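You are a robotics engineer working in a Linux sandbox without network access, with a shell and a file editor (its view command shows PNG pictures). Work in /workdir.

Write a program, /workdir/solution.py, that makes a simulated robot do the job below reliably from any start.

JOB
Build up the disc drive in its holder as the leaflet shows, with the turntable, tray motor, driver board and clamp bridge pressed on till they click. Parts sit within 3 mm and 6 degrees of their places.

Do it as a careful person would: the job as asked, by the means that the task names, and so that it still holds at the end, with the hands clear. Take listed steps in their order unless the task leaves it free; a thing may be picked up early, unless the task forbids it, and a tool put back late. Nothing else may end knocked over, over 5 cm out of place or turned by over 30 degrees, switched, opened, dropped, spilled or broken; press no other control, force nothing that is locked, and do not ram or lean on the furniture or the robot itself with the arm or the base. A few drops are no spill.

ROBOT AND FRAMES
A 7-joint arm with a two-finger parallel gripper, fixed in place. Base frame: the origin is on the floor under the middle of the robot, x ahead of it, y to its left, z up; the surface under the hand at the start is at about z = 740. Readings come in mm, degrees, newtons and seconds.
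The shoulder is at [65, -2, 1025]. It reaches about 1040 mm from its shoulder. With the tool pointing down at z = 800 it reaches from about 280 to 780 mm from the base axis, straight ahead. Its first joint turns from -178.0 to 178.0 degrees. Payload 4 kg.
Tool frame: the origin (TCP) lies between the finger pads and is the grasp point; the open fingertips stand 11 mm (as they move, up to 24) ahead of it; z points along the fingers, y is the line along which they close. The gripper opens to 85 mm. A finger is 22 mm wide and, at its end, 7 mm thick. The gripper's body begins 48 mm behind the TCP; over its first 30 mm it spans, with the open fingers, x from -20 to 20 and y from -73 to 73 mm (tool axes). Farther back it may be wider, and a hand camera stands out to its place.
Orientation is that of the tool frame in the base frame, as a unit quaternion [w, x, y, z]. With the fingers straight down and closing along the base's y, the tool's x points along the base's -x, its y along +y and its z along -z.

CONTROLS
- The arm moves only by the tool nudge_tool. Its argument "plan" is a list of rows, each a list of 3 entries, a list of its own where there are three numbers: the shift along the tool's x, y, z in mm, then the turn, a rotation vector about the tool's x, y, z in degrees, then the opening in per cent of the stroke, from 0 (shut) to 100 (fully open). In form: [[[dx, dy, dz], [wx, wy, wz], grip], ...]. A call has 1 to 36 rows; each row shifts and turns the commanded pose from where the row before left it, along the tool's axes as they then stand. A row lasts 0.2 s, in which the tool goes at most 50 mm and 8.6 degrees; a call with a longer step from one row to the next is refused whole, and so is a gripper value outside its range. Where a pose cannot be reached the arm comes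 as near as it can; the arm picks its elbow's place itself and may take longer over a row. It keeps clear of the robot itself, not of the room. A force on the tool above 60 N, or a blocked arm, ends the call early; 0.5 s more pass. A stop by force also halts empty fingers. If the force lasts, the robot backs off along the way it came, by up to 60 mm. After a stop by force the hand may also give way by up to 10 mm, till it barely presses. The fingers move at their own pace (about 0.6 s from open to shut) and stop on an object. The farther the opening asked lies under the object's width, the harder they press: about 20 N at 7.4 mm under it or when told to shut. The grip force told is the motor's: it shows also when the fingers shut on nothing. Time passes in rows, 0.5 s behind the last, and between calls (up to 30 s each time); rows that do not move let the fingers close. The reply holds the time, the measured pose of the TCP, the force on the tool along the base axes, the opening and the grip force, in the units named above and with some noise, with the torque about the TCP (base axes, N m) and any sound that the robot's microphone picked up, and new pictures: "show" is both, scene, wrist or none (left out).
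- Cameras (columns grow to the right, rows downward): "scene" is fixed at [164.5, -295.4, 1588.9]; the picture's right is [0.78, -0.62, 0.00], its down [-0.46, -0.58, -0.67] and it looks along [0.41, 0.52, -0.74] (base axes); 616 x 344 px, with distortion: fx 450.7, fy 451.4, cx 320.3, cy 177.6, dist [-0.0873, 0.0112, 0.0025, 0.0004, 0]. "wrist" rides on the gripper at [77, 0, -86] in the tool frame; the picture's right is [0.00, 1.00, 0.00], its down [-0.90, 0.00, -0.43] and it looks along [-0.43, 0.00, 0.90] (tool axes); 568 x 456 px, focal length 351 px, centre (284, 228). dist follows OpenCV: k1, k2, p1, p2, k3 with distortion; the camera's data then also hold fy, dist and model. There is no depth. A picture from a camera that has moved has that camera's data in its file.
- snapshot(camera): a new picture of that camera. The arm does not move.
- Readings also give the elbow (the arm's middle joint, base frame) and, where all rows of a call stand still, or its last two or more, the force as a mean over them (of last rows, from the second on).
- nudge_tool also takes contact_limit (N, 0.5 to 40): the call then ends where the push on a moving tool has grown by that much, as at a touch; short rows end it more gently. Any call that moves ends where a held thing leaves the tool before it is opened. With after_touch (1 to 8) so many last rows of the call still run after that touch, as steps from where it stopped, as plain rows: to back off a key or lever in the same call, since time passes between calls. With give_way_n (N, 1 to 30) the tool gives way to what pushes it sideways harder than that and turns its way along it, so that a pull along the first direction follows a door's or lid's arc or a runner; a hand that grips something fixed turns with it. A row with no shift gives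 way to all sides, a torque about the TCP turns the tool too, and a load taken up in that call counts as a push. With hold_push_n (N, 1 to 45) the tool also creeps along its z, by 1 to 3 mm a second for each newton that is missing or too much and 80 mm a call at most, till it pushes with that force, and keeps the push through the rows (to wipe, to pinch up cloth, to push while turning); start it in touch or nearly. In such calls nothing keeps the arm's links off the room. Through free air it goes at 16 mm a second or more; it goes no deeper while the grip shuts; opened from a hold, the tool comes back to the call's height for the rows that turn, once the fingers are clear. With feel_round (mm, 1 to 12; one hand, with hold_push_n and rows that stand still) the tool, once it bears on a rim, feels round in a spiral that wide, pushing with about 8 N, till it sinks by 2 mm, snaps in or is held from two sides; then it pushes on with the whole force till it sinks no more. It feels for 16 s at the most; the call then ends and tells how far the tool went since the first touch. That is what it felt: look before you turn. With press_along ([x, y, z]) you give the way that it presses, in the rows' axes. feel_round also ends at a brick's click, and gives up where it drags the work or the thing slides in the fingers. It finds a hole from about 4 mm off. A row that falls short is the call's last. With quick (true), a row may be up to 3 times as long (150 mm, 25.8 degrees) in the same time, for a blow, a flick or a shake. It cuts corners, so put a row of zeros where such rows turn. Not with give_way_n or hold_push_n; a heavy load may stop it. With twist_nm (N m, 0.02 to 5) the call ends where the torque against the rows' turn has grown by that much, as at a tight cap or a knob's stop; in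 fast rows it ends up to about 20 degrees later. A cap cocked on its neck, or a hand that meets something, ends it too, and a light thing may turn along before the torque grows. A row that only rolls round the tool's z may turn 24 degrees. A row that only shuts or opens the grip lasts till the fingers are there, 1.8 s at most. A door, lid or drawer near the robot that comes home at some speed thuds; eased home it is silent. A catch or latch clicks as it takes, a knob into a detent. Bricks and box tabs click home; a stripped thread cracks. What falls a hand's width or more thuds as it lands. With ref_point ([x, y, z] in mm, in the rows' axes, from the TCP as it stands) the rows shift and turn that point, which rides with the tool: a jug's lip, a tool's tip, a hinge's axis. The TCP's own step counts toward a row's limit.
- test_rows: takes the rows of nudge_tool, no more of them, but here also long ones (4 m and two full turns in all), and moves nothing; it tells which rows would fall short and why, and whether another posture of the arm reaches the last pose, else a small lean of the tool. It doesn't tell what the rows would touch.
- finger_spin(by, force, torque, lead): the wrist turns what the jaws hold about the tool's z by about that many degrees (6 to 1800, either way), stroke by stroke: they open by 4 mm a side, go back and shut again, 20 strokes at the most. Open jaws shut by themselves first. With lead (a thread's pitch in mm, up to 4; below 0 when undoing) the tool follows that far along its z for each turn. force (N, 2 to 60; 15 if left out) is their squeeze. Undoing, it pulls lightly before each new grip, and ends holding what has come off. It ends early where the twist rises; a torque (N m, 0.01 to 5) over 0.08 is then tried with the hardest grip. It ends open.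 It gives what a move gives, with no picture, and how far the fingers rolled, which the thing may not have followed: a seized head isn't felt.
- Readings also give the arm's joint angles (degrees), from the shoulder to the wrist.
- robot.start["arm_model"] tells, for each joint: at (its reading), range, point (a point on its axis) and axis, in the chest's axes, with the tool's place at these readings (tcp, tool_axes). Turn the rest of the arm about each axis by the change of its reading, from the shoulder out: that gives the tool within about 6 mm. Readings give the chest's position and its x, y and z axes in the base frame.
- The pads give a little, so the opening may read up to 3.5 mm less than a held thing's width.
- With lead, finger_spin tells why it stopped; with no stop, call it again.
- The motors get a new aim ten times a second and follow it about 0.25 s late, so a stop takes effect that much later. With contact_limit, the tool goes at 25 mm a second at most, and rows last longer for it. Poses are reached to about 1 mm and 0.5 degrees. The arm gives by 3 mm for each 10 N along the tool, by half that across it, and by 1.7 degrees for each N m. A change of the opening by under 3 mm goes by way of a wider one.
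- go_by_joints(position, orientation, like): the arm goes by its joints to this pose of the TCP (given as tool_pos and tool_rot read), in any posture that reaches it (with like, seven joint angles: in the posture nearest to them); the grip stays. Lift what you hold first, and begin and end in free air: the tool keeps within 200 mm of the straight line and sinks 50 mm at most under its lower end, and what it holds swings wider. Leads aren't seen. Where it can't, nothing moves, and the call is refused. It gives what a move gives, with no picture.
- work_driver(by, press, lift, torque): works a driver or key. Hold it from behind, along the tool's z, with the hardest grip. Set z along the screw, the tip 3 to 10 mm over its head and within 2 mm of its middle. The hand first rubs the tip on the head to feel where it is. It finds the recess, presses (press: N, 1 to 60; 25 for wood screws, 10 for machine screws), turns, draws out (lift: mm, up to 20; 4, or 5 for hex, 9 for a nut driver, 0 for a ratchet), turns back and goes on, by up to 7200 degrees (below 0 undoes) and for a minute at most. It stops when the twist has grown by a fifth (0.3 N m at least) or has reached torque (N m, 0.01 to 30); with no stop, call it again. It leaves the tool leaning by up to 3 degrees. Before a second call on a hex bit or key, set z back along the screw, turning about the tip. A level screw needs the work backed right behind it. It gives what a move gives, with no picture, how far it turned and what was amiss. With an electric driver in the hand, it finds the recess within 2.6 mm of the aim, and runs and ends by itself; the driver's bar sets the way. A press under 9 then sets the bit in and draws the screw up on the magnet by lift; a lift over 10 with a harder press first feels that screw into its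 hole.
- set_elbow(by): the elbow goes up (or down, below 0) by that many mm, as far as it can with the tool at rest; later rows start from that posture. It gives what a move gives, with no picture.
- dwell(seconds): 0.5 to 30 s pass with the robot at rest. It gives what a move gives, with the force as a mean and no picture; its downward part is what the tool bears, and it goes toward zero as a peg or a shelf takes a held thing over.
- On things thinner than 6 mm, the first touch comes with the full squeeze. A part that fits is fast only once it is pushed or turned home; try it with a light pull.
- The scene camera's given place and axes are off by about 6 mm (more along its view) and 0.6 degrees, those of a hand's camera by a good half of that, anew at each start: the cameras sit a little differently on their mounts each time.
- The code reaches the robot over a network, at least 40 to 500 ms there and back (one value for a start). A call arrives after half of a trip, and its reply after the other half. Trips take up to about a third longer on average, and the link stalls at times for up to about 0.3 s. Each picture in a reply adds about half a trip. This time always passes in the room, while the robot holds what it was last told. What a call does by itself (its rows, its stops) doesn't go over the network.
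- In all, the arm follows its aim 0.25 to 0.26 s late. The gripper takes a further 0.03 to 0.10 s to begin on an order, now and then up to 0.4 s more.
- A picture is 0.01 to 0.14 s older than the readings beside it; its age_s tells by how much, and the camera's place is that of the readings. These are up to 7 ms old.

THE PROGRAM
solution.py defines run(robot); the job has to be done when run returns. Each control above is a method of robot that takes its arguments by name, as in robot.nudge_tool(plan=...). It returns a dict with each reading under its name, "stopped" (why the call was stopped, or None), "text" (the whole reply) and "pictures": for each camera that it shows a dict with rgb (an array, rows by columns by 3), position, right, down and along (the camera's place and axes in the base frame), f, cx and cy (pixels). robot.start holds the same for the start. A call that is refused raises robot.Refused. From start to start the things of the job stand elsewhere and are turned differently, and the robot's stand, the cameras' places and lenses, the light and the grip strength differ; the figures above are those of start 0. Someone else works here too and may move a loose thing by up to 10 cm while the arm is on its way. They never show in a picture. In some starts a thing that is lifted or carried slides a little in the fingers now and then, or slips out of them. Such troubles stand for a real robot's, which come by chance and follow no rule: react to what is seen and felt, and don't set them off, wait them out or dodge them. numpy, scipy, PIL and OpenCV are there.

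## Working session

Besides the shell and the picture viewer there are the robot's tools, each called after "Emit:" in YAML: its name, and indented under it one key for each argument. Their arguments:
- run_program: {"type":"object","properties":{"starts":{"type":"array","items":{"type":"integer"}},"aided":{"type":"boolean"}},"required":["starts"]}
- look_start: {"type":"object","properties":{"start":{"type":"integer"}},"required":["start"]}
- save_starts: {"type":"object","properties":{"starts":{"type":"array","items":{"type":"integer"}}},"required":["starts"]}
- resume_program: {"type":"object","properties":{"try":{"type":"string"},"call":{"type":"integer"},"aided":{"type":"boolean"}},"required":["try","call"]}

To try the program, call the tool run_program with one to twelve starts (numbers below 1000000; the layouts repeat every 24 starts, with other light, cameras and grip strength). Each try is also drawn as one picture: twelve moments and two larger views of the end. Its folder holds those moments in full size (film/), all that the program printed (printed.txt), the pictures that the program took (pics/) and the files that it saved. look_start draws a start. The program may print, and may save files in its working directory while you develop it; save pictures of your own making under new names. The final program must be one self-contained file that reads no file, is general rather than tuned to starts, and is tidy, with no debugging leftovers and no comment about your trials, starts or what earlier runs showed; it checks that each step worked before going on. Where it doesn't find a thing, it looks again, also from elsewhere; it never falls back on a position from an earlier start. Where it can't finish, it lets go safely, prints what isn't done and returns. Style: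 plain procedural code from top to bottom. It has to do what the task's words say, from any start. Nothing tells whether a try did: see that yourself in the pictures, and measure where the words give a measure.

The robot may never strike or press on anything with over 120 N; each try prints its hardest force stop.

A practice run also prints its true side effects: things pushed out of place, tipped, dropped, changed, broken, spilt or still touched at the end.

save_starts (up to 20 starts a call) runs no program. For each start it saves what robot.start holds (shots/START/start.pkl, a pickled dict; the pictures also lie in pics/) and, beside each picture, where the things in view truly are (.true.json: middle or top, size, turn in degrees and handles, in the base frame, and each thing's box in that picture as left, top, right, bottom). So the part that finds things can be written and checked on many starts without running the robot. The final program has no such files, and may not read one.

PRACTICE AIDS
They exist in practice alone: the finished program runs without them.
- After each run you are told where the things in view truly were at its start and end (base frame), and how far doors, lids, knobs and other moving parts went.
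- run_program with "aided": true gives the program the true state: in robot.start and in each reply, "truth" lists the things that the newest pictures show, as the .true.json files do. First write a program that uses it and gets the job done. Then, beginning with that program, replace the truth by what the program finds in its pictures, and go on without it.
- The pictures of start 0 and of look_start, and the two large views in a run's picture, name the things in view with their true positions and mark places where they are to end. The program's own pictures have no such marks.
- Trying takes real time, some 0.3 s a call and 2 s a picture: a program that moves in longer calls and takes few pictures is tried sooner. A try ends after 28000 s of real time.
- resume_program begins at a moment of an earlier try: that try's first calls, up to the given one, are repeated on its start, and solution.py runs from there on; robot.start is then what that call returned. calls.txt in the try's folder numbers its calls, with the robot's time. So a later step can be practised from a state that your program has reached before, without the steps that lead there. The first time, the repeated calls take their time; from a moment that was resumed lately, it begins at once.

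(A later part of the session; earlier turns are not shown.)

```bash
cd /workdir; cat src/8_job.py
```

```text
# ---------------------------------------------------------------- handling the parts

def holds_part(grip):
    return max(grip.width - 5, 1.5) < state.reading['finger_gap'] < grip.width + 5


def check_held(grip):
    if not holds_part(grip):
        raise Mishap('the %s is not between the fingers' % grip.kind.name)


def let_go(spare=RELEASE_SPARE):
    """Opens the fingers a little and draws them up."""
    move(gap=state.reading['finger_gap'] + 2 * spare, rest=4)
    move(shifted(state.tool, UP * 30), shift=8, rest=1, picture=True)


def pad_axes(grip):
    """Axes between the pads: y is the closing line, and z points as nearly down as it can."""
    y = state.tool[:3, 1]
    x = unit(np.cross(UP, y))
    return pose(apply(state.tool, grip.at), np.c_[x, y, np.cross(x, y)])


def fit_in_hand(grip, T, view, sideways):
    """Fits the held part to a view; it may be off by `sideways` along the pads, and by little else."""
    slack = (sideways, 0.3, 0.05, 0.3 + abs(grip.roll), 0.3, 0.5)
    fitted = fit(grip.kind.model, T, [view], (4, 3, 2, 1.5), slack, pad_axes(grip))
    keep('hand', grip=inv(state.tool) @ fitted, kind=grip.kind.name)
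    say('in hand', state.reading['finger_gap'], edge_support(grip.kind.model, fitted, view)[0], (inv(pad_axes(grip)) @ fitted @ inv(state.tool @ grip.in_hand) @ pad_axes(grip))[:3, 3])
    grip.in_hand = inv(state.tool) @ fitted


def allow_for_slide(grip):
    """Looks whether the held part has slid down in the fingers, and by how much."""
    thing, view, T = grip.kind, take_view(True), state.tool @ grip.in_hand
    poses = [shifted(T, slide * pad_axes(grip)[:3, 2]) for slide in np.arange(-1, 8.1, 0.5)]
    scores = [edge_support(thing.model, T, view)[0] * (colour_match(thing, T, view, ()) + 0.1) for T in poses]
    if not grip.flat and max(scores) > 1.25 * max(scores[:5]):
        say('NOTE slid', np.argmax(scores) / 2 - 1, max(scores) / max(scores[:5]))
        T = poses[np.argmax(scores)]
    fit_in_hand(grip, T, view, 0.05)


def check_unmoved(part):
    """Raises a mishap, once for each place, if the last picture does not show a part where it was seen."""
    seen = agreement(part.kind, part.T, [take_view()], state.covers)
    say('before grip', seen)
    keep('before', kind=part.kind.name, T=part.T)
    if seen < 0.2 * part.score and not any(norm(middle_of(part) - point) < 2 for point in state.doubted):
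        state.doubted.append(middle_of(part))
        raise Mishap('the %s is no longer where it was seen' % part.kind.name)


def pick(part, grip):
    """Grips a part and lifts it.

    At the deck, the pads have to pass between its blocks. The fingertips advance as they shut.
    """
    T, up = grip.start, part.T[:3, 2] if grip.kind is DECK else UP
    back = -T[:3, 2] if grip.flat else unit(up - T[:3, 1] * (up @ T[:3, 1]))
    travel(shifted(T, back * 26), gap=grip.width + 2 * grip.spare, rest=2, picture=True)
    check_unmoved(part)
    state.failed_grips.append(T)
    move(shifted(T, back * 16), shift=10)
    settle(shifted(T, back * 16))
    advance = (fingertip(grip.width) - fingertip(state.gap)) * grip.flat
    touched = not move(shifted(T, -back * (4 / back[2] + advance) * grip.flat), shift=4, contact_limit=3)
    say('down', touched, state.tool[:3, 3] - T[:3, 3])
    if touched and grip.flat and state.tool[2, 3] < T[2, 3] + 3:
        press(4, 1)
    if (state.tool[:3, 3] - T[:3, 3]) @ back + advance > 2.2:
        move(shifted(state.tool, back * 25), shift=8)
        raise Mishap('the fingers met something on the way down')
    move(shifted(state.tool, back * advance), gap=0, rest=4, picture=True)
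    say('shut', state.reading['finger_gap'], state.reading['force'])
    check_held(grip)
    grip.in_hand[:3, 3] += [1, 0, 1] * apply(inv(state.tool), T[:3, 3])
    fit_in_hand(grip, state.tool @ grip.in_hand, take_view(True), 0.05 if grip.flat else 0.7)
    move(shifted(state.tool, UP * 30), shift=6)
    check_held(grip)
    state.failed_grips.pop()


def carry(grip, over):
    """Takes the held part to over where it is to end: low and slowly, so that it does not tumble if it slips."""
    goal = shifted(grip.end @ inv(grip.in_hand), UP * over)
    points = np.vstack([apply(grip.in_hand, grip.kind.model.points), hand_points(grip.width, grip.width)])
    hanging = max(-(points @ T[2, :3]).min() for T in (state.tool, goal))
    travel(goal, CARRY_CLEARANCE + hanging, shift=20, rest=1, picture=True)
    check_held(grip)
    allow_for_slide(grip)


def set_down(grip):
    """Sets the held part down outside the drive and lets go."""
    carry(grip, 18)
    T = grip.end @ inv(grip.in_hand)
    move(shifted(T, -UP * 4), shift=3, contact_limit=3)
    say('aside', state.tool[:3, 3] - T[:3, 3])
    let_go(6)


def give_up_hold():
    """Lowers whatever is still held until it rests, and lets go."""
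    if state.gap == 0 and state.reading['finger_gap'] > 1.5:
        move(shifted(state.tool, UP * (state.table_z - state.tool[2, 3])), shift=5, contact_limit=3)
    let_go()


def clicked():
    """Whether the last sound was that of a catch taking."""
    return state.sounds[-1:] == ['snap']


def near_enough(step):
    """How far over its seat a part may seem to be when it has found its way in."""
    return 1.7 if step.kind is ROD else 2.7


def insert(step, grip):
    """Lowers the held part into its seat, feeling for the way in; gives how far it stays over the seat."""
    T = grip.end @ inv(grip.in_hand)
    move(shifted(T, UP * (step.entry + 2)), shift=5)
    settle(shifted(T, UP * (step.entry + 2)))
    state.sounds.append('start')
    move(shifted(T, -UP * 3), shift=3, contact_limit=4)
    say('lowered', state.tool[:3, 3] - T[:3, 3], state.reading['force'])
    for force, enough, options in ((6, 1.2, {}), (8, near_enough(step), {'feel_round': 3})):
        check_held(grip)
        if clicked() or state.tool[2, 3] - T[2, 3] < (2.5 if step.clicks else enough):
            break
        press(force, 2, **options)
        say('pushed', force, state.tool[:3, 3] - T[:3, 3], state.reading['force'])
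    if norm(state.reading['force']) > 7:
        press(3, 2)
    return 0.0 if clicked() else state.tool[2, 3] - T[2, 3]


def build_in(step, grip):
    """Carries the held part to its seat, puts it in and lets go; gives how far it stayed over the seat.

    After a miss it tries anew. A part that is stuck on its pin is not pulled: the frame would come with it.
    """
    for _ in range(3):
        carry(grip, step.entry + 14)
        left = insert(step, grip)
        if left < max(near_enough(step), step.entry - 4):
            let_go()
            return left
        move(shifted(state.tool, UP * (step.entry + 6)), shift=4)
    raise Mishap('the %s would not go in' % step.kind.name)


def press_home(step, left=0.0):
    """Presses on a part with the fingertips, harder each time, until it clicks or is down. They straddle a pin."""
    seat, gap = seat_of(step), 6 * (step.entry > 12)
    top = np.r_[apply(seat, step.kind.holds[0].at)[:2], apply(seat, step.kind.model.corners)[:, 2].max()]
    turns = [tool_turn(heading(state.frame.T[:3, 0]) + psi, pitch) for psi in (0, 180, 90, 270) for pitch in (0, 8, 16)]
    obstacles = widened(state.ground.heights)
    T = min((pose(top + UP - R[:, 2] * fingertip(gap), R) for R in turns),
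            key=lambda T: stance_cost(T, obstacles, gap, 0, np.inf) + 5 * norm(T[:2, 2]))
    travel(shifted(T, UP * (left + 20)), gap=gap, rest=3)
    move(shifted(T, UP * (left + 6)), shift=5)
    settle(shifted(T, UP * (left + 6)))
    state.sounds.append('start')
    for force in (5, 10, 20):
        move(shifted(T, -UP * 18), shift=2, contact_limit=force)
        say('pressed', force, state.tool[:3, 3] - T[:3, 3])
        if clicked() if step.clicks else state.tool[2, 3] < T[2, 3]:
            break
    move(shifted(T, UP * 30), shift=6, rest=1, picture=True)


def is_in_seat(step, T):
    """Whether a part in this pose sits well within what the job allows."""
    thing, seat = step.kind, seat_of(step)
    off = apply(T, thing.model.middle) - apply(seat, thing.model.middle)
    turns = range(0, 360, 2) if thing.turns is ROUND else thing.turns
    return norm(off * [1, 1, 0.7]) < 2.5 and any(is_near(A @ pose(R=rot(z=turn)), seat, np.inf, 5)
                                                 for A in both_ways(thing, T) for turn in turns)


def rod_ends_show(seat, views):
    """Whether a bright rod's end shows in each of the two black blocks of a seat."""
    across = np.arange(-4.5, 4.6, 0.5)
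    for end in ((2, 3, 4), (56, 57, 58)):
        points = apply(seat, [[(x, 0, z) for z in end] for x in across]) + 1.8 * UP
        lights = [shades(sample(image_of(view), project(view, points)))[..., 2].mean(1) for view in views]
        if all(light[7:12].max() - max(light[:5].min(), light[-5:].min()) < 0.7 for light in lights):
            return False
    return True


def looks_seated(step):
    """Looks at the part just let go from two sides, and says whether it lies in its seat."""
    thing, seat = step.kind, seat_of(step)
    middle, views = apply(seat, thing.model.middle), [take_view()]
    keep('released', kind=thing.name, T=seat)
    psi = split_turn(state.tool)[0]
    poses = [camera_at(middle, 170, psi + side, pitch) for pitch in (8, 20, -8) for side in (70, -70)]
    views.append(view_from(min(poses, key=lambda T: (grazes(T), not reachable(T), abs(last_joint(T)) > 100))))
    keep('seat', kind=thing.name, T=seat)
    if thing is ROD:
        say('seated', rod_ends_show(seat, views))
        return rod_ends_show(seat, views)
    T = fit(thing.model, seat, views, (5, 4, 3, 2, 1.5), (2, 2, 2, 1, 1, 2), covers=state.covers)
    support = np.mean([edge_support(thing.model, T, view, state.covers)[0] for view in views])
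    say('seated', support, agreement(thing, T, views, state.covers), (apply(T, thing.model.middle) - middle) @ state.frame.T[:3, :3], rotvec(T[:3, :3] @ seat[:3, :3].T))
    return support > 0.4 and is_in_seat(step, T)


def make_sure(step, left):
    """Checks a part that has been put in, and presses it home if it stands high or has not clicked."""
    seated = looks_seated(step)
    if (step.clicks and not clicked()) if seated else left > 1.7:
        press_home(step, left)
        seated = looks_seated(step)
    if not seated:
        raise Mishap('the %s is not seen in its seat' % step.kind.name)
    if step.clicks and not clicked():
        raise Mishap('the %s did not click' % step.kind.name)


def recover(part, grip):
    """After a mishap: puts down whatever is still held. Gives the point near which the part should be."""
    if grip and state.gap == 0:
        move(rest=3)
        if holds_part(grip):
            spot = end_aside(grip.kind, grip.width, inv(grip.in_hand), widened(state.ground.heights))[1]
            grip.end = part.T if spot is None or grip.kind is DRIVER_BOARD else spot
            with suppress(Mishap):
                set_down(grip)
    point = np.r_[apply(state.tool, UP * fingertip(state.gap))[:2], state.table_z + 8]
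    give_up_hold()
    return point


def install(step):
    """Does one step of the leaflet, and goes at it anew after a mishap."""
    hint, state.failed_grips, state.doubted, state.mishaps = None, [], [], 0
    state.frame_views = view_frame() if step.kind in BLEND_IN else []
    for _ in range(12):
        part = grip = None
        try:
            if step.kind is ROD and state.mishaps and in_frame(hint[:2]) and looks_seated(step):
                return
            straighten_arm()
            part = locate(step.kind, hint)
            if not step.clicks and is_in_seat(step, part.T):
                return
            grip = choose_grip(step.kind, part, seat_of(step))
            if grip is None:
                raise Trouble('the %s cannot be reached' % step.kind.name)
            say(step.kind.name, part.score, middle_of(part), 'tilt', tilt_of(part.kind, part.T), 'cost', grip.cost, grip.to_seat, grip.width, grip.spare, grip.roll, split_turn(grip.start), split_turn(grip.end @ inv(grip.in_hand)))
            straighten_arm()
            pick(part, grip)
            if not grip.to_seat:
                set_down(grip)
                hint = state.free_spot
                continue
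            return make_sure(step, build_in(step, grip))
        except Mishap as mishap:
            say('MISHAP', mishap)
            print('Trying again:', mishap)
            state.mishaps += 1
            hint = recover(part, grip)
    raise Trouble('the %s could not be put in' % step.kind.name)


def secure_catches(done):
    """Presses once more on the parts that have clicked in before and can still be got at."""
    covered = any(step.kind is BRIDGE for step in done)
    for step in done[:-1]:
        if step.clicks and not (covered and step.kind is TURNTABLE):
            press_home(step)


def begin(robot):
    state.robot, state.gap, state.table_z = robot, STROKE, 740.0
    state.sounds, state.placed, state.offsets, state.leaflet = [], [], [], []
    note(robot.start)
    map_table()
    say('frame', state.frame.T[:3, 3], heading(state.frame.T[:3, 0]), len(state.boards), 'spot', state.free_spot)


def steps_left():
    return STEPS[len(state.placed):]


def run(robot):
    try:
        begin(robot)
        for step in steps_left():
            state.sounds = []
            install(step)
            state.placed.append(Record(kind=step.kind, T=seat_of(step)))
            state.covers.append(state.placed[-1])
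            add_to_ground(state.placed[-1])
            if state.sounds.count('snap') - state.sounds.count('pop') < step.clicks:
                secure_catches(STEPS[:len(state.placed)])
        print('The drive is built up.')
    except (Trouble, Mishap, robot.Refused) as trouble:
        say('TROUBLE', trouble)
        print('Stopped, because %s. Not built in: %s.'
              % (trouble, ', '.join(step.kind.name for step in steps_left()) or 'nothing'))
    give_up_hold()
    move(at_travel_height(state.tool))
```

```bash
cd /workdir; cat src/2_models.py; cat t38.py
```

```text
# ---------------------------------------------------------------- the things of the job
# Each thing's z points up and its y away from the drive's gear end, as it sits in the drive.

SIDES = (-1, 1)


def pin(x, y, radius, z0, z1):
    return [cylinder(x, y, radius, z0, z1 - 2), cylinder(x, y, radius, z1 - 2, z1, top_radius=radius / 2)]


def frame_shapes():
    """The drive frame in its holder; z = 0 is the frame's floor."""
    shapes = [box(0, 0, 163, 185, -8, -2.9, 'metal'), box(0, 0, 124, 168, -2.9, 0, 'black'),
              box(-47, -58, 7.2, 41.5, 0, 8.1, 'white'), disc(-19.25, -58, 13.2, 2.3)]
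    shapes += pin(3, -58, 1.9, 0, 21.1) + pin(30, -58, 2.35, 0, 14.1)
    for a in SIDES:
        shapes += [box(a * 60.6, 0, 2.8, 168, 0, 9, 'black'), box(0, a * 82.6, 124, 2.8, 0, 9, 'black'),
                   box(a * 54, -4, 9.7, 13.9, 0, 38.9, 'black'),
                   box(a * 66.6, 0, 5.6, 24, -2.9, 6.1, 'white'), box(0, a * 88.6, 16, 5.6, -2.9, 6.1, 'white')]
        shapes += pin(a * 54, -4, 2.4, 38.9, 46.9) + pin(a * 38, -20, 2.4, 0, 20.1) + pin(a * 38, 68, 2.4, 0, 20.1)
        for b in SIDES:
            shapes += [box(a * 66.6, b * 77.9, 5.6, 27, -2.9, 6.1, 'white'), disc(a * 75.9, b * 54.4, 4, -2.2),
                       box(a * 54.4, b * 88.6, 16, 5.6, -2.9, 6.1, 'white')]
    return shapes


def deck_shapes():
    shapes = [box(0, 0, 92.2, 104.1, 0, 2, 'metal'), patch(0, 20, 21.8, 41.8, 2),
              cylinder(0, -28, 13, 2, 11, 'olive'), cylinder(0, -28, 1.9, 11, 18)]
    for a in SIDES:
        shapes += [disc(a * 38, b * 44, 3, 2) for b in SIDES]
        shapes += [box(a * 17, y, 9.9, 7.6, 2, 10.8, 'black') for y in (-8, 48)]
    return shapes


def bridge_shapes():
    shapes = [box(0, 0, 122.3, 34.1, 0, 3, 'metal'), disc(0, 0, 8.5, 3)]
    for a in SIDES:
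        shapes += [disc(a * 54, 0, 2.7, 3), patch(a * 32, 0, 17.9, 9.8, 3), box(0, a * 16.3, 92, 1.5, 3, 8.7, 'metal')]
    return shapes


def damper_shapes(colour):
    return [cylinder(0, 0, 7.3, 0, 4.5, colour), cylinder(0, 0, 5.2, 1, 9.9, colour),
            cylinder(0, 0, 7.3, 6.4, 10.9, colour), disc(0, 0, 2.65, 10.9), disc(0, 0, 2.65, 0)]


def kind(name, colour, shapes, step, holds=(), turns=(0,), reversible=False, lying=np.eye(3)):
    """A kind of thing and the colour that marks it. turns: turns about its z that leave it the same;
    reversible: either end may be up; lying: how it usually rests."""
    return Record(name=name, colour=colour, model=make_model(shapes, step), step=step, holds=holds, turns=turns,
                  reversible=reversible, lying=lying)


def hold(at, width, depths, angles, pitch=0, roll=0, asides=(0, 6, -6), flat=False):
    """A way to grip: the point between the pads, the width there, how far the fingertips go past that
    point, the headings of the tool's x in the thing's frame, the tool's pitch and roll to its z, and how
    far off their middle the pads may grip. At what is flat, the fingertips have to touch the ground."""
    return Record(at=np.array(at, float), width=width, depths=depths, angles=angles, pitch=pitch, roll=roll,
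                  asides=asides, flat=flat)


def fallen(thing, lying, colour):
    """The same kind of thing when it has fallen over, and the colour that marks it then."""
    return Record(**{**vars(thing), 'lying': lying, 'colour': colour})


ROUND = tuple(range(0, 360, 10))
ALONG_X, ALONG_Y = (90, 270), (0, 180)

FRAME = kind('drive frame', 'black', frame_shapes(), 3.0)
GREY_BOARD = kind('grey parts board', 'grey', [box(0, 0, 188, 238, -8, 0, 'grey'), cylinder(0, -35, 1.7, 0, 13.5)]
                  + [box(55 + a * 2.6, 85, 2.5, 43, 0, 10.6) for a in SIDES]
                  + [box(x, y, 5.7, 12, 0, 10) for x in (-68.3, -22.3) for y in (68.3, 102.3)], 3.0)
DARK_BOARD = kind('dark parts board', 'black', [box(0, 0, 149, 239, -8, 0, 'black')]
                  + [box(a * 44, 64, 7.8, 37.5, 0, 9.8) for a in SIDES]
                  + [box(a * 26, -50, 7.8, 90, 0, 9.8) for a in SIDES], 4.0)

LEAFLET = kind('leaflet', 'white', [box(0, 156, 440, 316, -2, 3, 'white')], 6.0, lying=rot(x=59))

DAMPER_HOLDS = [hold((0, 0, 5.45), 14.6, (4, 2.5, 1, -0.5), ROUND),
                hold((0, 0, 5.45), 10.9, (3, 0, -2.8), ROUND, roll=90)]
ORANGE_DAMPER = kind('orange damper', 'orange', damper_shapes('orange'), 1.0, DAMPER_HOLDS, ROUND, True)
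BLUE_DAMPER = kind('blue damper', 'blue', damper_shapes('blue'), 1.0, DAMPER_HOLDS, ROUND, True)
DECK = kind('motor deck', 'olive', deck_shapes(), 2.0, [hold((0, -28, 6.5), 26, (3.3, 2.3, 0.5), ALONG_Y),
                                                        hold((0, -8, 6.5), 43.9, (3.3, 2.3, 0.5), ALONG_X)])
ROD_HOLDS = ([hold((0, 0, z), 4, (1.3, 0.5), (0, 180), pitch=90, flat=True) for z in (30, 20, 10)]
             + [hold((0, 0, 30), 4, (1.3,), (0, 20, 30, 150, 160, 180, 200, 210, 330, 340), pitch=90, flat=True),
                hold((0, 0, 30), 60, (1.2,), ROUND, roll=90, asides=(9, -9), flat=True)])
ROD = kind('guide rod', 'glint', [cylinder(0, 0, 2, 0, 60, 'glint')], 1.2, ROD_HOLDS, ROUND, True, rot(x=-90))
SLED = kind('laser sled', 'orange', [box(0, 0, 29.4, 21.5, 0, 5.9, 'metal'), box(0, 0, 45.8, 21.6, 5.9, 11.6, 'metal'),
                           box(0, -2.5, 17.4, 13.4, 11.6, 14.9, 'black'), patch(0, 8, 40.3, 5.8, 11.6, 'orange'),
                           disc(0, -3.5, 3, 14.9, 'blue')], 1.3,
            [hold((0, 0, 8.7), 21.6, (5, 3), ALONG_Y), hold((0, 0, 8.7), 45.8, (5, 3), ALONG_X)])
TURNTABLE = kind('turntable', 'black', [cylinder(0, 0, 14.6, 0, 7.6, 'black'), disc(0, 0, 11.5, 7.6, 'black'),
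                               cylinder(0, 0, 7.5, 7.6, 11.7, 'grey', 5.5)], 1.3,
                 [hold((0, 0, 3.8), 29.2, (2.6, 1.4), ROUND)], ROUND)
LARGE_GEAR = kind('large gear', 'white', [cylinder(0, 0, 20, 0, 7, 'white'), cylinder(0, 0, 6.8, 7, 11.8, 'white'),
                                 disc(0, 0, 2.75, 11.8), disc(0, 0, 2.75, 0)], 1.3,
                  [hold((0, 0, 9.4), 13.6, (1.6,), ROUND), hold((0, 0, 3.5), 38, (2.3, 1.2), ROUND)], ROUND)
TRAY_MOTOR = kind('tray motor', 'olive', [cylinder(0, 0, 11.9, 0, 11, 'olive'), cylinder(0, 0, 4.85, 13.3, 19.1, 'yellow')],
                  1.1, [hold((0, 0, 5.5), 23.8, (2, 0.5), ROUND)], ROUND)
DOUBLE_GEAR = kind('double gear', 'yellow', [cylinder(0, 0, 6.9, 0, 13, 'yellow'), cylinder(0, 0, 18, 13, 19.1, 'yellow'),
                                   disc(0, 0, 2.1, 19.1), disc(0, 0, 2.1, 0)], 1.3,
                   [hold((0, 0, 16), 34, (4, 2.5), ROUND)], ROUND)
DRIVER_BOARD = kind('driver board', 'green', [box(0, 0, 1.6, 36.2, 0, 28, 'green'), box(2.9, 10, 4.2, 12, 20.5, 27.3, 'white'),
                                     box(1.9, -7, 2.2, 12, 10.5, 22, 'black')], 1.2,
                    [hold((0, 0, 21), 36, (6, 3), ALONG_Y)]
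                    + [hold((0, 0, 23), 36, (3, 1, -1), ALONG_Y, pitch=a * 90, flat=True) for a in SIDES])
BRIDGE = kind('clamp bridge', 'metal', bridge_shapes(), 2.0, [hold((0, 0, 4.3), 34, (5.5, 3.2), ALONG_Y)], (0, 180))
CLAMPER = kind('disc clamper', 'white', [cylinder(0, 0, 7.3, 0, 5, 'white'), cylinder(0, 0, 13, 5, 18.1, 'white'),
                                cylinder(0, 0, 13, 18.1, 19.1, 'white', 12), disc(0, 0, 8, 19.1, 'metal')], 1.2,
               [hold((0, 0, 12), 26, (5, 3), ROUND)], ROUND)

FALLEN = ([fallen(SLED, rot(x=turn), 'metal') for turn in (90, -90, 180)]
          + [fallen(DRIVER_BOARD, rot(y=turn), 'green') for turn in (90, -90)])


def step(thing, seat, entry, clicks=False):
    """A step of the leaflet: the seat in the frame, and how far over the seat the part first engages."""
    return Record(kind=thing, seat=seat, entry=entry, clicks=clicks)


STEPS = [step(BLUE_DAMPER, pose((-38, 68, 0)), 20), step(BLUE_DAMPER, pose((38, 68, 0)), 20),
         step(ORANGE_DAMPER, pose((-38, -20, 0)), 20), step(ORANGE_DAMPER, pose((38, -20, 0)), 20),
         step(DECK, pose((0, 24, 11)), 9),
         step(ROD, pose((-17, 14, 19), rot(x=-90)), 5), step(ROD, pose((17, 14, 19), rot(x=-90)), 5),
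         step(SLED, pose((0, 44, 15.3)), 6),
         step(TURNTABLE, pose((0, -4, 23)), 6, True),
         step(LARGE_GEAR, pose((30, -58, 0)), 14), step(TRAY_MOTOR, pose((-19.25, -58, 0)), 2.5, True),
         step(DOUBLE_GEAR, pose((3, -58, 0)), 21),
         step(DRIVER_BOARD, pose((-47, -58, 0)), 8, True),
         step(BRIDGE, pose((0, -4, 39)), 8, True),
         step(CLAMPER, pose((0, -4, 37)), 5)]


# ---------------------------------------------------------------- the hand

STROKE = 85.0
PAD_WIDTH, PAD_THICKNESS = 22.0, 6.7
CAMERA_IN_TOOL = pose((76.8, 0, -86), rot(y=-25.5) @ rot(z=90))


def fingertip(gap):
    """How far the fingertips stand ahead of the TCP at this opening."""
    return float(np.interp(gap, [0, 12, 25, 38, 51, 68, 85], [24.1, 24.2, 23.9, 22.8, 20.8, 16.6, 11]))


def finger_shapes(gap, inner_gap=None):
    """Pads and links at an opening; with inner_gap, the pads sweep on to that one."""
    inner_gap = gap if inner_gap is None else inner_gap
    tip, outer = fingertip(gap), gap / 2 + PAD_THICKNESS
    shapes = []
    for a in SIDES:
        shapes += [box(0, a * (outer + inner_gap / 2) / 2, PAD_WIDTH, outer - inner_gap / 2, tip - 37.5, fingertip(inner_gap)),
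                   box(0, a * (outer + 3.5), 16, 7, tip - 37.5, tip - 10),
                   box(0, a * (gap / 2 + 13), 36, 25, tip - 70, tip - 35),
                   box(0, a * (gap / 4 + 36), 26, 28, -70, tip - 46)]
    return shapes


BODY_SHAPES = [box(0, 0, 40, 146, -78, -48), box(12, 0, 126, 100, -200, -78), box(77, 0, 48, 48, -125, -68),
               box(0, 0, 100, 100, -360, -200)]


def surface_points(shapes, step):
    points = []
    for s in shapes:
        last = np.ceil((s.high - s.low) / step).astype(int)
        index = np.array(list(np.ndindex(*last + 1)))
        points.append(s.low + index[((index == 0) | (index == last)).any(1)] / last * (s.high - s.low))
    return np.vstack(points)


@lru_cache(None)
def pad_points(gap, inner_gap):
    return surface_points(finger_shapes(gap, inner_gap)[::4], 2.8)


@lru_cache(None)
def hand_points(gap, inner_gap):
    """Points all over the hand, while the fingers move between two openings."""
    return np.vstack([pad_points(gap, inner_gap), surface_points(finger_shapes(gap), 8), surface_points(BODY_SHAPES, 20)])


from dv import *
import dv; dv.unknown_heights=lambda p,v: state.ground.heights
def rep(K,T,n):
    t=time.time(); g=choose_grip(K,Record(kind=K,T=T,views=[]),seat_of(STEPS[n]))
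    print(K.name,'%.0f'%tilt_of(K,T),'NONE' if g is None else '%s c%.1f w%.0f/%.1f lean %s>%.0f at %s%s'%('seat' if g.to_seat else 'ASIDE',g.cost,g.width,g.spare,split_turn(g.start)[1].round(),norm(split_turn(g.end@inv(g.in_hand))[1]),(g.at-[0,0,fingertip(g.width)]).round(1),'' if g.to_seat else ' res %.0f drop %.0f'%(tilt_of(K,g.end),apply(g.end,K.model.points)[:,2].min()-state.table_z)),'%.0fs'%(time.time()-t),flush=True)
state.failed_grips=[]; state.free_spot=np.array([370,230,740.])
for r,cs in (('029_start81',((177,6),(236,6),(58,1))),('029_start88',((280,9),(295,9),(412,9))),('029_start80',((299,10),(405,14),(96,3)))):
    L=runlog(r)
    for c,n in cs:
        f=[x for x in L if x['call']==c and x['tag']=='found'][0]; rep(KINDS[f['kind']],f['T'],n)
L=runlog('029_start81'); B=state.boards[0].T
for d in (2,4,7): rep(ROD,B@pose((40,-119-d,-6),rot(z=90)@ROD.lying)@pose(-ROD.model.middle),6)
```

```bash
cd /workdir; cat src/5_motion.py src/7_look.py; cat dbg.py
```

```text
# ---------------------------------------------------------------- moving the arm

SHOULDER = np.array([65.0, 0.0, 1025.0])
UPPER_ARM, FOREARM, HAND, REACH = 421.0, 314.0, 310.0, 723.0
ROW_SHIFT, ROW_TURN, ROWS_PER_CALL = 48.0, 8.3, 36
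TRAVEL_HEIGHT, CARRY_CLEARANCE = 115.0, 62.0


class Mishap(Exception):
    """Something did not go as planned; the step can be tried again."""


class Trouble(Exception):
    """A step cannot be done."""


def tool_turn(psi, pitch=0.0, roll=0.0):
    """The tool pointing down with its camera side at heading psi; pitch lifts the camera side."""
    return rot(z=psi) @ rot(y=-pitch) @ rot(x=roll) @ DOWNWARD


def split_turn(T):
    """A tool pose's heading, and its lean from straight down as a rotation vector."""
    lean = turn_onto(-UP, T[:3, 2])
    return heading(rot(*-lean) @ T[:3, 0]), lean


def wrist_of(T):
    return T[:3, 3] - HAND * T[:3, 2] - SHOULDER


def last_joint(T):
    """About the angle of the last joint at a tool pose."""
    return wrap(split_turn(T)[0] - heading(wrist_of(T)))


def reachable(T):
    """Whether the arm reaches a tool pose with its elbow up and room to spare in its joints."""
    wrist = wrist_of(T)
    far = norm(wrist)
    if not 275 < far < REACH + 1 or np.hypot(*wrist[:2]) < 130 or abs(last_joint(T)) > 150:
        return False
    ahead = (far ** 2 + UPPER_ARM ** 2 - FOREARM ** 2) / (2 * far)
    elbow = unit(wrist) * ahead + unit(UP - wrist * wrist[2] / far ** 2) * np.sqrt(UPPER_ARM ** 2 - ahead ** 2)
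    return angle_between(wrist - elbow, T[:3, 2]) < 108


def note(reading):
    w, x, y, z = reading['tool_rot']
    state.reading = reading
    state.sounds += re.findall('snap|pop', ' '.join(re.findall('^heard.*', reading['text'], re.M)))
    state.tool = pose(reading['tool_pos'], Rotation.from_quat([x, y, z, w]).as_matrix())


def poses_between(start, goal, shift):
    """Row by row from one pose to another, the way round that keeps the last joint within its range."""
    (psi, lean), (_, goal_lean) = split_turn(start), split_turn(goal)
    turn = last_joint(goal) - last_joint(start) + wrap(heading(wrist_of(goal)) - heading(wrist_of(start)))
    way = goal[:3, 3] - start[:3, 3]
    n = int(np.ceil(max(1, norm(way) / shift, 1.1 * np.hypot(turn, norm(goal_lean - lean)) / ROW_TURN)))
    return [pose(start[:3, 3] + t * way, rot(*lean + t * (goal_lean - lean)) @ tool_turn(psi + t * turn))
            for t in np.arange(1, n + 1) / n]


def move(*goals, gap=None, shift=ROW_SHIFT, rest=0, picture=False, **options):
    """Takes the tool through poses in straight lines. Gives False if a touch or the arm's reach ends it early."""
    state.gap = state.gap if gap is None else float(np.clip(gap, 0, STROKE))
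    poses = [state.tool]
    for goal in goals:
        if goal is goals[-1] or not is_near(poses[-1], goal, 0.1, 0.1):
            poses += poses_between(poses[-1], goal, shift)
    poses += [poses[-1]] * rest
    steps = [inv(a) @ b for a, b in zip(poses, poses[1:])]
    rows = [[s[:3, 3].tolist(), rotvec(s[:3, :3]).tolist(), 100 * state.gap / STROKE] for s in steps]
    for first in range(0, len(rows), ROWS_PER_CALL):
        if picture and first + ROWS_PER_CALL >= len(rows):
            options['show'] = 'wrist'
        note(state.robot.nudge_tool(plan=rows[first:first + ROWS_PER_CALL], **options))
        if state.reading['stopped'] or 'out of reach' in state.reading['text']:
            return False
    return True


def at_travel_height(T, height=TRAVEL_HEIGHT):
    """The pose over T at which the hand clears all things, drawn in as far as the arm's reach needs."""
    T = shifted(T, UP * max(state.table_z + height - T[2, 3], 0))
    wrist = wrist_of(T)
    return shifted(T, -unit(wrist * [1, 1, 0]) * max(norm(wrist[:2]) - np.sqrt(REACH ** 2 - wrist[2] ** 2), 0))


def drawn_in(T, radius):
    """A pose brought to within a radius of the robot's axis."""
    return shifted(T, T[:3, 3] * [1, 1, 0] * min(radius / norm(T[:2, 3]) - 1, 0))


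def move_by_joints(goal):
    """Goes to a pose high over the table in the upright posture, whatever the posture before."""
    x, y, z, w = Rotation.from_matrix(goal[:3, :3]).as_quat()
    with suppress(state.robot.Refused):
        note(state.robot.go_by_joints(position=goal[:3, 3].tolist(), orientation=[w, x, y, z],
                                      like=[heading(wrist_of(goal)), 10, 0, 100, 0, 50, last_joint(goal)]))


def straighten_arm(stuck=False):
    """Turning the tool swings the elbow aside and may flip the wrist; this sets the arm upright again."""
    if abs(state.reading['joint angles'][2]) > 20:
        note(state.robot.set_elbow(by=200))
    swivel, _, twist, bend = state.reading['joint angles'][2:6]
    if stuck or abs(swivel) > 50 or abs(twist) > 60 and bend < -15:
        say('NOTE by joints', state.reading['joint angles'])
        high = at_travel_height(state.tool, 220)
        move(high, drawn_in(high, 540))
        psi = heading(high[:3, 3] - SHOULDER)
        move_by_joints(pose(SHOULDER + rot(z=psi) @ [430, 0, -50], tool_turn(psi)))


def grazes(T):
    """How many points of the open hand come close to the leaflet or a wall."""
    points = apply(T, hand_points(STROKE, STROKE))
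    return np.sum(points[:, 2] < on_grid(state.ground, state.ground.tall, points))


def route_to(goal, height):
    """The way across at the travelling height; it keeps nearer to the robot where something tall is in the way."""
    start, end = at_travel_height(state.tool, height), at_travel_height(goal, height)
    routes = [[start, drawn_in(start, radius), drawn_in(end, radius), end] for radius in (2000, 720, 640, 560)]
    return min(routes, key=lambda route: sum(grazes(T) for a, b in zip(route, route[1:])
                                             for T in poses_between(a, b, ROW_SHIFT)[:-1]))


def travel(goal, height=TRAVEL_HEIGHT, **options):
    """Up to the travelling height, across, and down to a pose."""
    for attempt in range(3):
        if move(*route_to(goal, height), goal, **options):
            return
        if state.reading['stopped']:
            break
        straighten_arm(stuck=attempt == 1)
    raise Mishap('a move ended early (%s)' % (state.reading['stopped'] or 'out of reach'))


def settle(goal):
    """Corrects the pose until the reading is close to it."""
    for share in (0.9, 0.6, 0.5):
        if not is_near(state.tool, goal, 0.45, 0.5):
            error = inv(state.tool) @ goal
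            move(state.tool @ pose(share * error[:3, 3], rot(*share * rotvec(error[:3, :3]))), rest=1)


def press(force, seconds, **options):
    """Presses straight down with a force."""
    move(rest=round(5 * seconds), hold_push_n=force, press_along=(-state.tool[2, :3]).tolist(), **options)


def take_view(holding=False):
    """The hand camera's picture from the last move. Its given place is set against the tool's reading."""
    picture = state.reading['pictures']['wrist']
    state.offsets.append(picture['position'] - apply(state.tool, CAMERA_IN_TOOL[:3, 3]))
    state.offset = np.mean(state.offsets, 0)
    return make_view(picture, state.reading['finger_gap'], holding)


def view_from(T):
    travel(T, gap=STROKE, rest=1, picture=True)
    return take_view()


def camera_at(target, height, psi, pitch, aside=(0, 0)):
    """The tool pose that has the camera `height` over a point and looking at it, but moved aside."""
    camera = pose(R=tool_turn(psi, pitch) @ CAMERA_IN_TOOL[:3, :3])
    sight = camera[:3, :3] @ [0, -0.2, 1]
    camera[:3, 3] = target + sight * height / sight[2] + rot(z=psi)[:, :2] @ aside
    return camera @ inv(CAMERA_IN_TOOL)


def camera_over(target, height, aside=(0, 0)):
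    """Likewise, from as straight above as the arm and the room allow; None if they do not."""
    poses = [camera_at(target, height, heading(target - SHOULDER), pitch, aside)
             for pitch in (25, 15, 33, 5, 41, -5, -15, 49)]
    return next((T for T in poses if reachable(T) and not grazes(T)), None)


# ---------------------------------------------------------------- looking round

FRAME_VIEWS = ((0, 25, 230), (0, 0, 200), (-90, 0, 200), (-90, 30, 200), (90, 30, 200), (90, 0, 200))
CLOSE_VIEWS = ((-25, -55), (45, 0), (-25, 55))
LEVELS, CLOSE_LEVELS = (0, 8, 18), (0, 8, 19, 31, 46)
BLEND_IN = (ROD, SLED, TURNTABLE)
SURE, LIKELY, POSSIBLE = 0.38, 0.25, 0.1


def survey_poses(shift):
    """Poses from which the hand camera sees the whole table, row by row."""
    points = [(x - shift, y - shift, state.table_z) for row, x in enumerate((400, 530, 660, 780))
              for y in (-180, -25, 130, 285, 440)[::(-1) ** row]]
    return [T for T in (camera_over(np.array(point), 320) for point in points) if T is not None]


def survey(shift):
    views = []
    for T in survey_poses(shift):
        straighten_arm()
        views.append(view_from(T))
    return views


def measure_frame(views):
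    """Finds the frame, looks at it from all sides, and fits both it and the camera's mount."""
    frame = find_fixture(FRAME, views, TABLE_LOW, TABLE_HIGH)
    if frame.score < 0.01:
        return None
    middle = frame.T[:3, 3]
    poses = [camera_at(middle, height, heading(middle - SHOULDER) + psi, pitch) for psi, pitch, height in FRAME_VIEWS]
    close = [view_from(T) for T in poses if reachable(T)]
    straighten_arm()
    views = close + [view for view in views if is_clear(view, project(view, apply(frame.T, FRAME.model.points))).mean() > 0.5]
    slack = (20, 20, 20, 0.02, 0.02, 20)
    T = fit(FRAME.model, frame.T, views, (24, 16, 10, 4, 3), slack, calibrate=True)
    frame.T = fit(FRAME.model, right_way_round(FRAME, T, close), views, (10, 4, 3, 3, 2, 2), slack, calibrate=True)
    if abs(frame.T[2, 3] - state.table_z - 8) < 1.5:
        frame.T[2, 3], slack = state.table_z + 8, (20, 20, 0.001, 0.001, 0.001, 20)
    frame.T = fit(FRAME.model, frame.T, views, (2, 2, 1.5, 1.5), slack, calibrate=True)
    support = np.mean([edge_support(FRAME.model, frame.T, view)[0] for view in close])
    return frame if support > 0.55 else None


def find_walls():
    """The cells of the height map that lie beyond the table, as far as it was seen: there may be a wall."""
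    grid = make_grid(TABLE_LOW - 100, TABLE_HIGH + 150, 4.0)
    bare = np.uint8(colour_on_grid(state.survey, 'table', grid, state.table_z) > 0.5)
    bare = cv2.morphologyEx(bare, cv2.MORPH_OPEN, np.ones((4, 4)))
    corners = np.vstack([grid.xy[bare > 0], [(0, -500), (0, 500)]]) - state.ground.low
    room = cv2.fillConvexPoly(np.zeros(state.ground.heights.shape, np.uint8), cv2.convexHull(np.int32(corners)), 1)
    return cv2.dilate(room, np.ones((41, 41))) == 0


def find_free_spot():
    """A point of the bare table within easy reach, with as much room round it as there is."""
    grid = make_grid(TABLE_LOW, TABLE_HIGH, 4.0)
    bare = np.uint8(colour_on_grid(state.survey, 'table', grid, state.table_z) > 0.5)
    room = grid.cell * cv2.distanceTransform(np.pad(bare, 1), cv2.DIST_L2, 5)[1:-1, 1:-1]
    off_best_reach = np.maximum(abs(norm(grid.xy - SHOULDER[:2], axis=2) - 430) - 50, 0)
    merit = np.minimum(room, 90) - 0.5 * off_best_reach - 0.02 * abs(grid.xy[..., 1] - state.frame.T[1, 3])
    return np.r_[grid.xy[np.unravel_index(merit.argmax(), merit.shape)], state.table_z]


def forget(thing):
    """Blanks a thing out of the survey."""
    for view in state.survey:
        blank_out(view, thing)


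def map_ground():
    """Makes the height map from the survey: walls, leaflet, boards, and the frame with what is built in."""
    ground = state.ground = bare_ground()
    state.leaflet = find_leaflet(state.survey, TABLE_LOW, TABLE_HIGH + 70)
    ground.heights = ground.heights + np.float32(1000) * find_walls()
    for leaflet in state.leaflet:
        add_to_ground(leaflet)
        forget(leaflet)
    ground.tall = cv2.dilate(ground.heights, np.ones((21, 21)))
    state.boards = []
    for thing in (GREY_BOARD, DARK_BOARD):
        board = find_fixture(thing, state.survey, TABLE_LOW, TABLE_HIGH, [state.frame] + state.boards)
        if board.score > 0.15:
            state.boards.append(board)
    for thing in [state.frame] + state.boards + state.placed:
        add_to_ground(thing)
    state.covers = [state.frame] + [board for board in state.boards if board.kind is GREY_BOARD] + state.placed
    state.free_spot = find_free_spot()


def map_table():
    """Finds the frame and all that stands round it."""
    state.ground = bare_ground()
    move_by_joints(survey_poses(0)[0])
    for shift in (0, 40):
        state.mount, state.hand_margin = np.eye(4), 12
        state.survey = survey(shift)
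        state.table_shade = table_shade(state.survey)
        state.frame = measure_frame(state.survey)
        if state.frame:
            state.table_z, state.hand_margin = state.frame.T[2, 3] - 8, 4
            return map_ground()
    raise Trouble('the drive frame was not found')


def seat_of(step):
    return state.frame.T @ step.seat


def loose_parts(thing, views, low, high, levels, count):
    """Possible parts of one kind, the best first; not those built in. If in doubt, also ones that have fallen over."""
    taken = [middle_of(part) for part in state.placed]
    found = find_parts(thing, views, low, high, levels, count * 2 if thing is ROD else count, taken)
    if state.mishaps or not found or found[0].score < SURE:
        for other in FALLEN:
            found += find_parts(other, views, low, high, levels, count, taken) if other.name == thing.name else []
    return sorted(found, key=lambda part: -part.score)


def views_round(point, height):
    """Three views of a point from close by."""
    poses = [camera_over(point, height, aside) for aside in CLOSE_VIEWS]
    return [view_from(T) for T in poses if T is not None]


def refined(part, views):
    """A part that has been found, fitted as well as the views allow."""
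    part = part if part.score > CONVINCING else polish(part, views)
    part.T, part.views = not_sunk(part.kind, part.T), views
    return part


def look_closely(thing, point):
    """Looks for a part at and round a point from close by; gives the likeliest with its views, or None."""
    for _ in range(3):
        views = views_round(point, 230 if thing.step >= 2 else 200)
        for view, other in product(views, state.leaflet + [part for part in state.placed if part.kind is thing]):
            blank_out(view, other)
        found = loose_parts(thing, views, point[:2] - 130, point[:2] + 130, CLOSE_LEVELS, 3) if views else []
        part = max(found, key=lambda part: part.score + 0.1 * (norm(middle_of(part) - point) < 20), default=None)
        if part is None or part.score < POSSIBLE:
            return None
        if norm((middle_of(part) - point)[:2]) < 40:
            return refined(part, views)
        point = middle_of(part)
    return None


def view_frame():
    middle = state.frame.T[:3, 3]
    return views_round(middle + 20 * unit(middle * [1, 1, 0]), 250)


def look_in_frame(thing):
    """Looks for a part that has fallen into the frame, by what has changed there since the step began."""
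    views, middle, changes = view_frame(), state.frame.T[:2, 3], []
    for view, before in zip(views, state.frame_views):
        maps = dict.fromkeys(COLOURS, change_map(view, before, 10 if thing is ROD else 50))
        changes.append(Record(**{**vars(view), 'maps': maps, 'shows_change': True}))
    found = loose_parts(thing, changes, middle - 120, middle + 120, CLOSE_LEVELS, 3)
    if not found or found[0].score < POSSIBLE:
        return None
    part = refined(found[0], changes)
    part.views = views
    return part


def locate(thing, hint):
    """Finds a loose part: at the hint if there is one, else by the survey; surveys anew if it is not there."""
    seen = [look_closely(thing, hint)] if hint is not None else []

    def best_score():
        return max((part.score for part in seen if part), default=0)

    if state.mishaps and state.frame_views and best_score() < SURE:
        seen.append(look_in_frame(thing))
    as_expected = best_score() > LIKELY and seen[0] and norm(middle_of(seen[0]) - hint) < 20
    enough = LIKELY if as_expected and state.mishaps % 4 < 3 else SURE
    for shift in (None, 40, -20)[hint is not None:]:
        if best_score() > enough:
            break
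        if shift is not None:
            state.survey = survey(shift)
            map_ground()
        for guess in loose_parts(thing, state.survey, TABLE_LOW, TABLE_HIGH, LEVELS, 4)[:3]:
            if guess.score > POSSIBLE and best_score() < SURE:
                seen.append(look_closely(thing, middle_of(guess)))
        enough = SURE if shift is None else LIKELY
    if best_score() < LIKELY:
        raise Trouble('no %s was found' % thing.name)
    part = max(filter(None, seen), key=lambda part: part.score)
    forget(part)
    return part




import pickle, time, os, traceback, glob
np.set_printoptions(precision=2, suppress=True, linewidth=200)
LOG = []
OUT = open('say.txt', 'w')
CALLS = [0]
RGB = open('rgb.bin', 'wb')
def _f(v):
    if isinstance(v, (float, np.floating)): return '%.2f' % v
    if isinstance(v, tuple): return '(' + ' '.join(map(_f, v)) + ')'
    return str(v)
def say(*a):
    print('%d:%.0f/%.0f' % (CALLS[0], state.reading['time'], time.process_time()), *map(_f, a), file=OUT, flush=True)
def keep(tag, **more):
    r = state.reading
    d = {k: v for k, v in r.items() if k != 'pictures'}
    if 'wrist' in (r.get('pictures') or {}):
        d['cam'] = dict(r['pictures']['wrist']); im = np.ascontiguousarray(d['cam']['rgb'], np.uint8); d['cam']['rgb'] = (RGB.tell(), im.shape); RGB.write(im.tobytes()); RGB.flush()
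    if LOG and LOG[-1]['time'] == d['time'] and LOG[-1]['tag'] == 'view': LOG.pop()
    d.update(tag=tag, tool=state.tool, call=CALLS[0], **pickle.loads(pickle.dumps(more))); LOG.append(d)
_view_from = view_from
def view_from(T):
    v = _view_from(T); keep('view'); return v
_note = note
_KNOWN = ('time', 'tool_', 'force', 'moment', 'finger_', 'joint', 'elbow', 'chest', 'truth', 'mean force')
def note(reading):
    _note(reading); CALLS[0] += 1
    odd = [l[:90] for l in reading['text'].split('\n') if l and not l.startswith(_KNOWN) and not l.startswith('stops so far') and 'as much as was asked' not in l and not ('out of reach' in l and l.endswith('row 1'))]
    if odd: say('   >>', *odd)
_KINDS = {k.name: k for k in [s.kind for s in STEPS] + [FRAME, GREY_BOARD, DARK_BOARD, LEAFLET]}
class _P(pickle.Pickler):
    def persistent_id(self, o):
        if isinstance(o, Record) and hasattr(o, 'holds'): return ('kind', o.name)
        if isinstance(o, Record) and hasattr(o, 'focal'):
            return ('view', dict(given=o.given, focal=o.focal, centre=o.centre, clear=np.packbits(o.clear), rgb=o.rgb))
        if o is Record: return ('class', None)
        if o is state.robot or o is state.reading: return ('none', None)
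class _U(pickle.Unpickler):
    def persistent_load(self, p):
        if p[0] == 'class': return Record
        if p[0] == 'kind': return _KINDS[p[1]]
        if p[0] == 'view':
            v = Record(**p[1], maps={}, shows_change=False); v.rgb = p[1].get('rgb', p[1].get('image')); v.clear = np.unpackbits(v.clear).reshape(v.rgb.shape[:2]); return v
def checkpoint():
    d = dict(vars(state)); d['ground'] = np.float32(state.ground.heights), np.float32(state.ground.tall); d['calls'] = CALLS[0]
_install = install
def install(step):
    checkpoint(); return _install(step)
_begin = begin
def begin(robot):
    if robot.start['time'] < 1:
        CALLS[0] = -1
        return _begin(robot)
    d = _U(open(open('/workdir/resume.txt').read().strip(), 'rb')).load(); vars(state).update(d)
    state.robot = robot; state.sounds = []; _note(robot.start); CALLS[0] = d['calls']
    state.ground = bare_ground(); state.ground.heights, state.ground.tall = np.float32(d['ground']); add_to_ground(state.frame)
_ONLY = open('/workdir/only.txt').read().split() if os.path.exists('/workdir/only.txt') else []
_ALL = STEPS
if _ONLY: STEPS = [STEPS[int(i)] for i in _ONLY]
_run = run
def run(robot):
    try:
        _run(robot); view_from(camera_over(state.frame.T[:3, 3], 230))
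    except Exception:
        traceback.print_exc(file=OUT); print(traceback.format_exc()[-300:])
    OUT.flush()
    pickle.dump((LOG, dict(mount=state.mount, offset=state.offset, table_z=state.table_z, shade=state.table_shade, frame=state.frame.T, leaflet=[l.T for l in state.leaflet],
                           tall=np.float16(state.ground.tall[::4, ::4]), boards=[(b.kind.name, b.T) for b in state.boards])), open('log.pkl', 'wb'))
_locate = locate
def locate(thing, hint):
    part = _locate(thing, hint)
    keep('found', kind=thing.name, T=part.T)
    same = [t for t in state.reading.get('truth') or [] if t['name'] == thing.name]
    if same:
        t = min(same, key=lambda t: norm(middle_of(part) - t['centre']))
        say('truth', middle_of(part) - t['centre'], 'tilt', t.get('tilt'), 'seen', angle_between(part.T[:3, 2], UP))
    return part
```

```bash
cd /workdir; grep -n -i "rod\|MISHAP\|down" runs/029_start81/say.txt | cut -c1-220 | head -80; cat sm2.sh
```

```text
5:36:117/40 MISHAP the blue damper is no longer where it was seen
8:47:142/44 down False [-0.51 -0.73 -0.  ]
17:62:207/76 down False [-0.24  0.22  1.77]
24:77:239/80 down False [ 0.9  -0.62  0.1 ]
34:95:282/87 down False [ 0.   -0.9   0.51]
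43:116:324/91 down False [ 0.45  0.65 -0.79]
55:136:384/107 down False [ 0.44 -1.19 -0.75]
62:153:427/120 guide rod 0.70 [ 654.08 -181.81  741.9 ] tilt 0.00 cost 0.05 True 4 6 0 (-5.49 [-0. -0.  0.]) (0.01 [ 0.   -0.01  0.  ])
64:159:441/121 down True [-0.28 -0.59 -0.64]
71:177:499/169 guide rod 0.55 [514.5  -97.52 741.9 ] tilt 0.00 cost 10.85 True 4 1.60 0 (-82.02 [15.84  2.22 -0.  ]) (0.01 [-0.   15.99  0.  ])
73:183:535/169 down True [-0.24 -0.7   0.72]
75:186:539/169 MISHAP the guide rod is not between the fingers
76:236:745/332 guide rod 0.28 [517.96 -96.72 741.9 ] tilt 0.00 cost 23.59 False 60 3 0 (7.50 [-0. -0.  0.]) (27.25 [-0. -0.  0.])
78:243:786/332 down True [-0.04 -0.3   5.32]
79:244:787/332 MISHAP the fingers met something on the way down
81:299:1023/504 guide rod 0.31 [517.99 -96.82 741.9 ] tilt 0.00 cost 36.72 False 60 3 0 (7.00 [-0.  0.  0.]) (27.25 [-0. -0.  0.])
83:303:1057/504 down True [ 1.14 -0.08  5.62]
84:304:1059/504 MISHAP the fingers met something on the way down
85:351:1247/648 guide rod 0.31 [518.02 -97.2  741.9 ] tilt 0.00 cost 52.98 False 60 3 0 (7.50 [ 0.  0. -0.]) (27.25 [-0. -0.  0.])
87:358:1286/648 down True [0.7  0.48 5.92]
88:359:1288/648 MISHAP the fingers met something on the way down
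89:410:1482/780 guide rod 0.31 [518.02 -96.59 741.9 ] tilt 0.00 cost 60.99 False 60 1.60 0 (7.00 [ 0.  0. -0.]) (27.25 [-0. -0.  0.])
91:416:1509/780 down True [ 0.31 -0.12  6.22]
92:417:1511/780 MISHAP the fingers met something on the way down
94:468:1696/904 guide rod 0.31 [518.15 -97.   741.9 ] tilt 0.00 cost 72.59 False 60 1.60 0 (7.00 [-0. -0.  0.]) (27.25 [-0. -0.  0.])
96:471:1724/904 down True [2.09 0.1  6.82]
97:472:1725/904 MISHAP the fingers met something on the way down
98:521:1913/1036 guide rod 0.31 [518.19 -96.87 741.9 ] tilt 0.00 cost 89.52 False 60 3 0 (7.00 [ 0.  0. -0.]) (27.25 [-0. -0.  0.])
100:527:1950/1037 down True [0.44 1.56 5.22]
101:528:1951/1037 MISHAP the fingers met something on the way down
102:578:2115/1140 guide rod 0.31 [518.11 -96.69 741.9 ] tilt 0.00 cost 60.12 False 60 3 0 (7.00 [-0. -0.  0.]) (27.25 [-0. -0.  0.])
104:583:2148/1140 down True [ 0.23 -0.31  5.82]
105:584:2150/1140 MISHAP the fingers met something on the way down
106:634:2330/1257 guide rod 0.31 [518.05 -96.59 741.9 ] tilt 0.00 cost 107.37 False 60 1.60 0 (7.00 [-0.  0.  0.]) (27.25 [-0. -0.  0.])
108:641:2364/1258 down True [ 0.49 -0.22  6.52]
109:642:2365/1258 MISHAP the fingers met something on the way down
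110:683:2513/1359 guide rod 0.30 [518.26 -96.73 741.9 ] tilt 0.00 cost 125.11 False 4 1.60 0 (-82.50 [-44.62  -5.87   0.  ]) (107.25 [42.98 13.35 -0.  ])
112:684:2536/1359 MISHAP the guide rod is no longer where it was seen
113:733:2726/1491 guide rod 0.29 [518.25 -96.85 741.9 ] tilt 0.00 cost 29.88 False 4 1.60 0 (-83.00 [-34.74  -4.26   0.  ]) (107.25 [33.43 10.38 -0.  ])
115:739:2760/1491 down True [-0.7  -0.42  0.67]
119:744:2770/1491 MISHAP a move ended early (stopped in row 19: the held thing left the tool; the commanded pose is now the measured one)
120:750:2780/1495 guide rod 0.66 [475.4   66.38 741.9 ] tilt 0.00 cost 2.96 True 4 6 0 (0.50 [-0.  0.  0.]) (0.01 [ 0.   -0.01  0.  ])
122:756:2793/1495 down True [ 0.9   0.27 -0.34]
131:778:2873/1554 down False [-1.02  1.03 -0.28]
140:801:2921/1560 down False [ 0.64  1.9  -0.15]
151:822:2962/1564 down False [-0.6  -0.51 -0.36]
160:842:3018/1584 down False [-1.17  0.26 -0.83]
172:869:3072/1589 down False [0.85 0.82 0.38]
181:888:3130/1610 down False [-0.67 -0.03 -0.87]
192:908:3189/1631 down False [ 0.56  0.87 -0.49]
202:927:3225/1637 down False [-0.42  0.78 -0.52]
#!/bin/bash
# one line per attempt
for r in "$@"; do for d in runs/${r}*; do echo "== $d"; python - $d/say.txt <<'P'
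import sys,re
out=[]; tr=''
num=lambda s:[float(x) for x in re.findall(r'-?\d+\.?\d*',s)]
for l in open(sys.argv[1]):
    l=re.sub(r' +',' ',l.rstrip()); c,rest=l.split(':')[0],l.split(' ',1)[1]
    if rest.startswith('truth'):
        v=num(rest); tr=' TR d%.0f t%.0f/%.0f'%((v[0]**2+v[1]**2+v[2]**2)**.5,v[3],v[4])
    elif ' cost ' in l and ' tilt ' in l:
        m=re.match(r'(\D+) (-?[\d.]+) (\[.*?\]) tilt ([\d.]+) cost (\S+) (\w+) (\S+) (\S+) (\S+) (.*)',rest); p=num(m[3]); q=num(m[10])
        out.append('%s %s s%s (%.0f,%.0f,%.0f) t%.0f%s c%.0f %s l%.0f>%.0f'%(c,m[1].split()[-1],m[2][1:],*p,float(m[4]),tr,float(m[5]),'seat' if m[6]=='True' else 'ASIDE',(q[1]**2+q[2]**2)**.5,(q[5]**2+q[6]**2)**.5)); tr=''
    elif not out: continue
    elif rest.startswith('down') and 'True' in rest: out[-1]+=' dn%.0f'%num(rest)[2]
    elif rest.startswith('shut') and num(rest)[0]<1: out[-1]+=' EMPTY'
    elif rest.startswith('pushed'): out[-1]+=' p%.0f'%num(rest)[3]
    elif rest.startswith('pressed'): out[-1]+=' P'
    elif rest.startswith('NOTE'): out[-1]+=' '+rest[5:]
    elif rest.startswith('seated'): out[-1]+=' ok?'+rest.split()[1]
    elif 'pop' in rest: out[-1]+=' POP'
    elif re.search('MISHAP|TROUBLE|Error|File ',l) and 'test drop' not in l: out[-1]+=' !'+c+' '+re.sub('MISHAP |the ','',rest)[-42:]
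for o in out:
    if re.search(r'!|ASIDE|change|slid|POP| p\d.* p\d| c\d\d| t\d\d| t[7-9]|TR d[3-9]|TR d\d\d',o): print(o)
print('attempts',len(out),l[:50])
P
done; done
```

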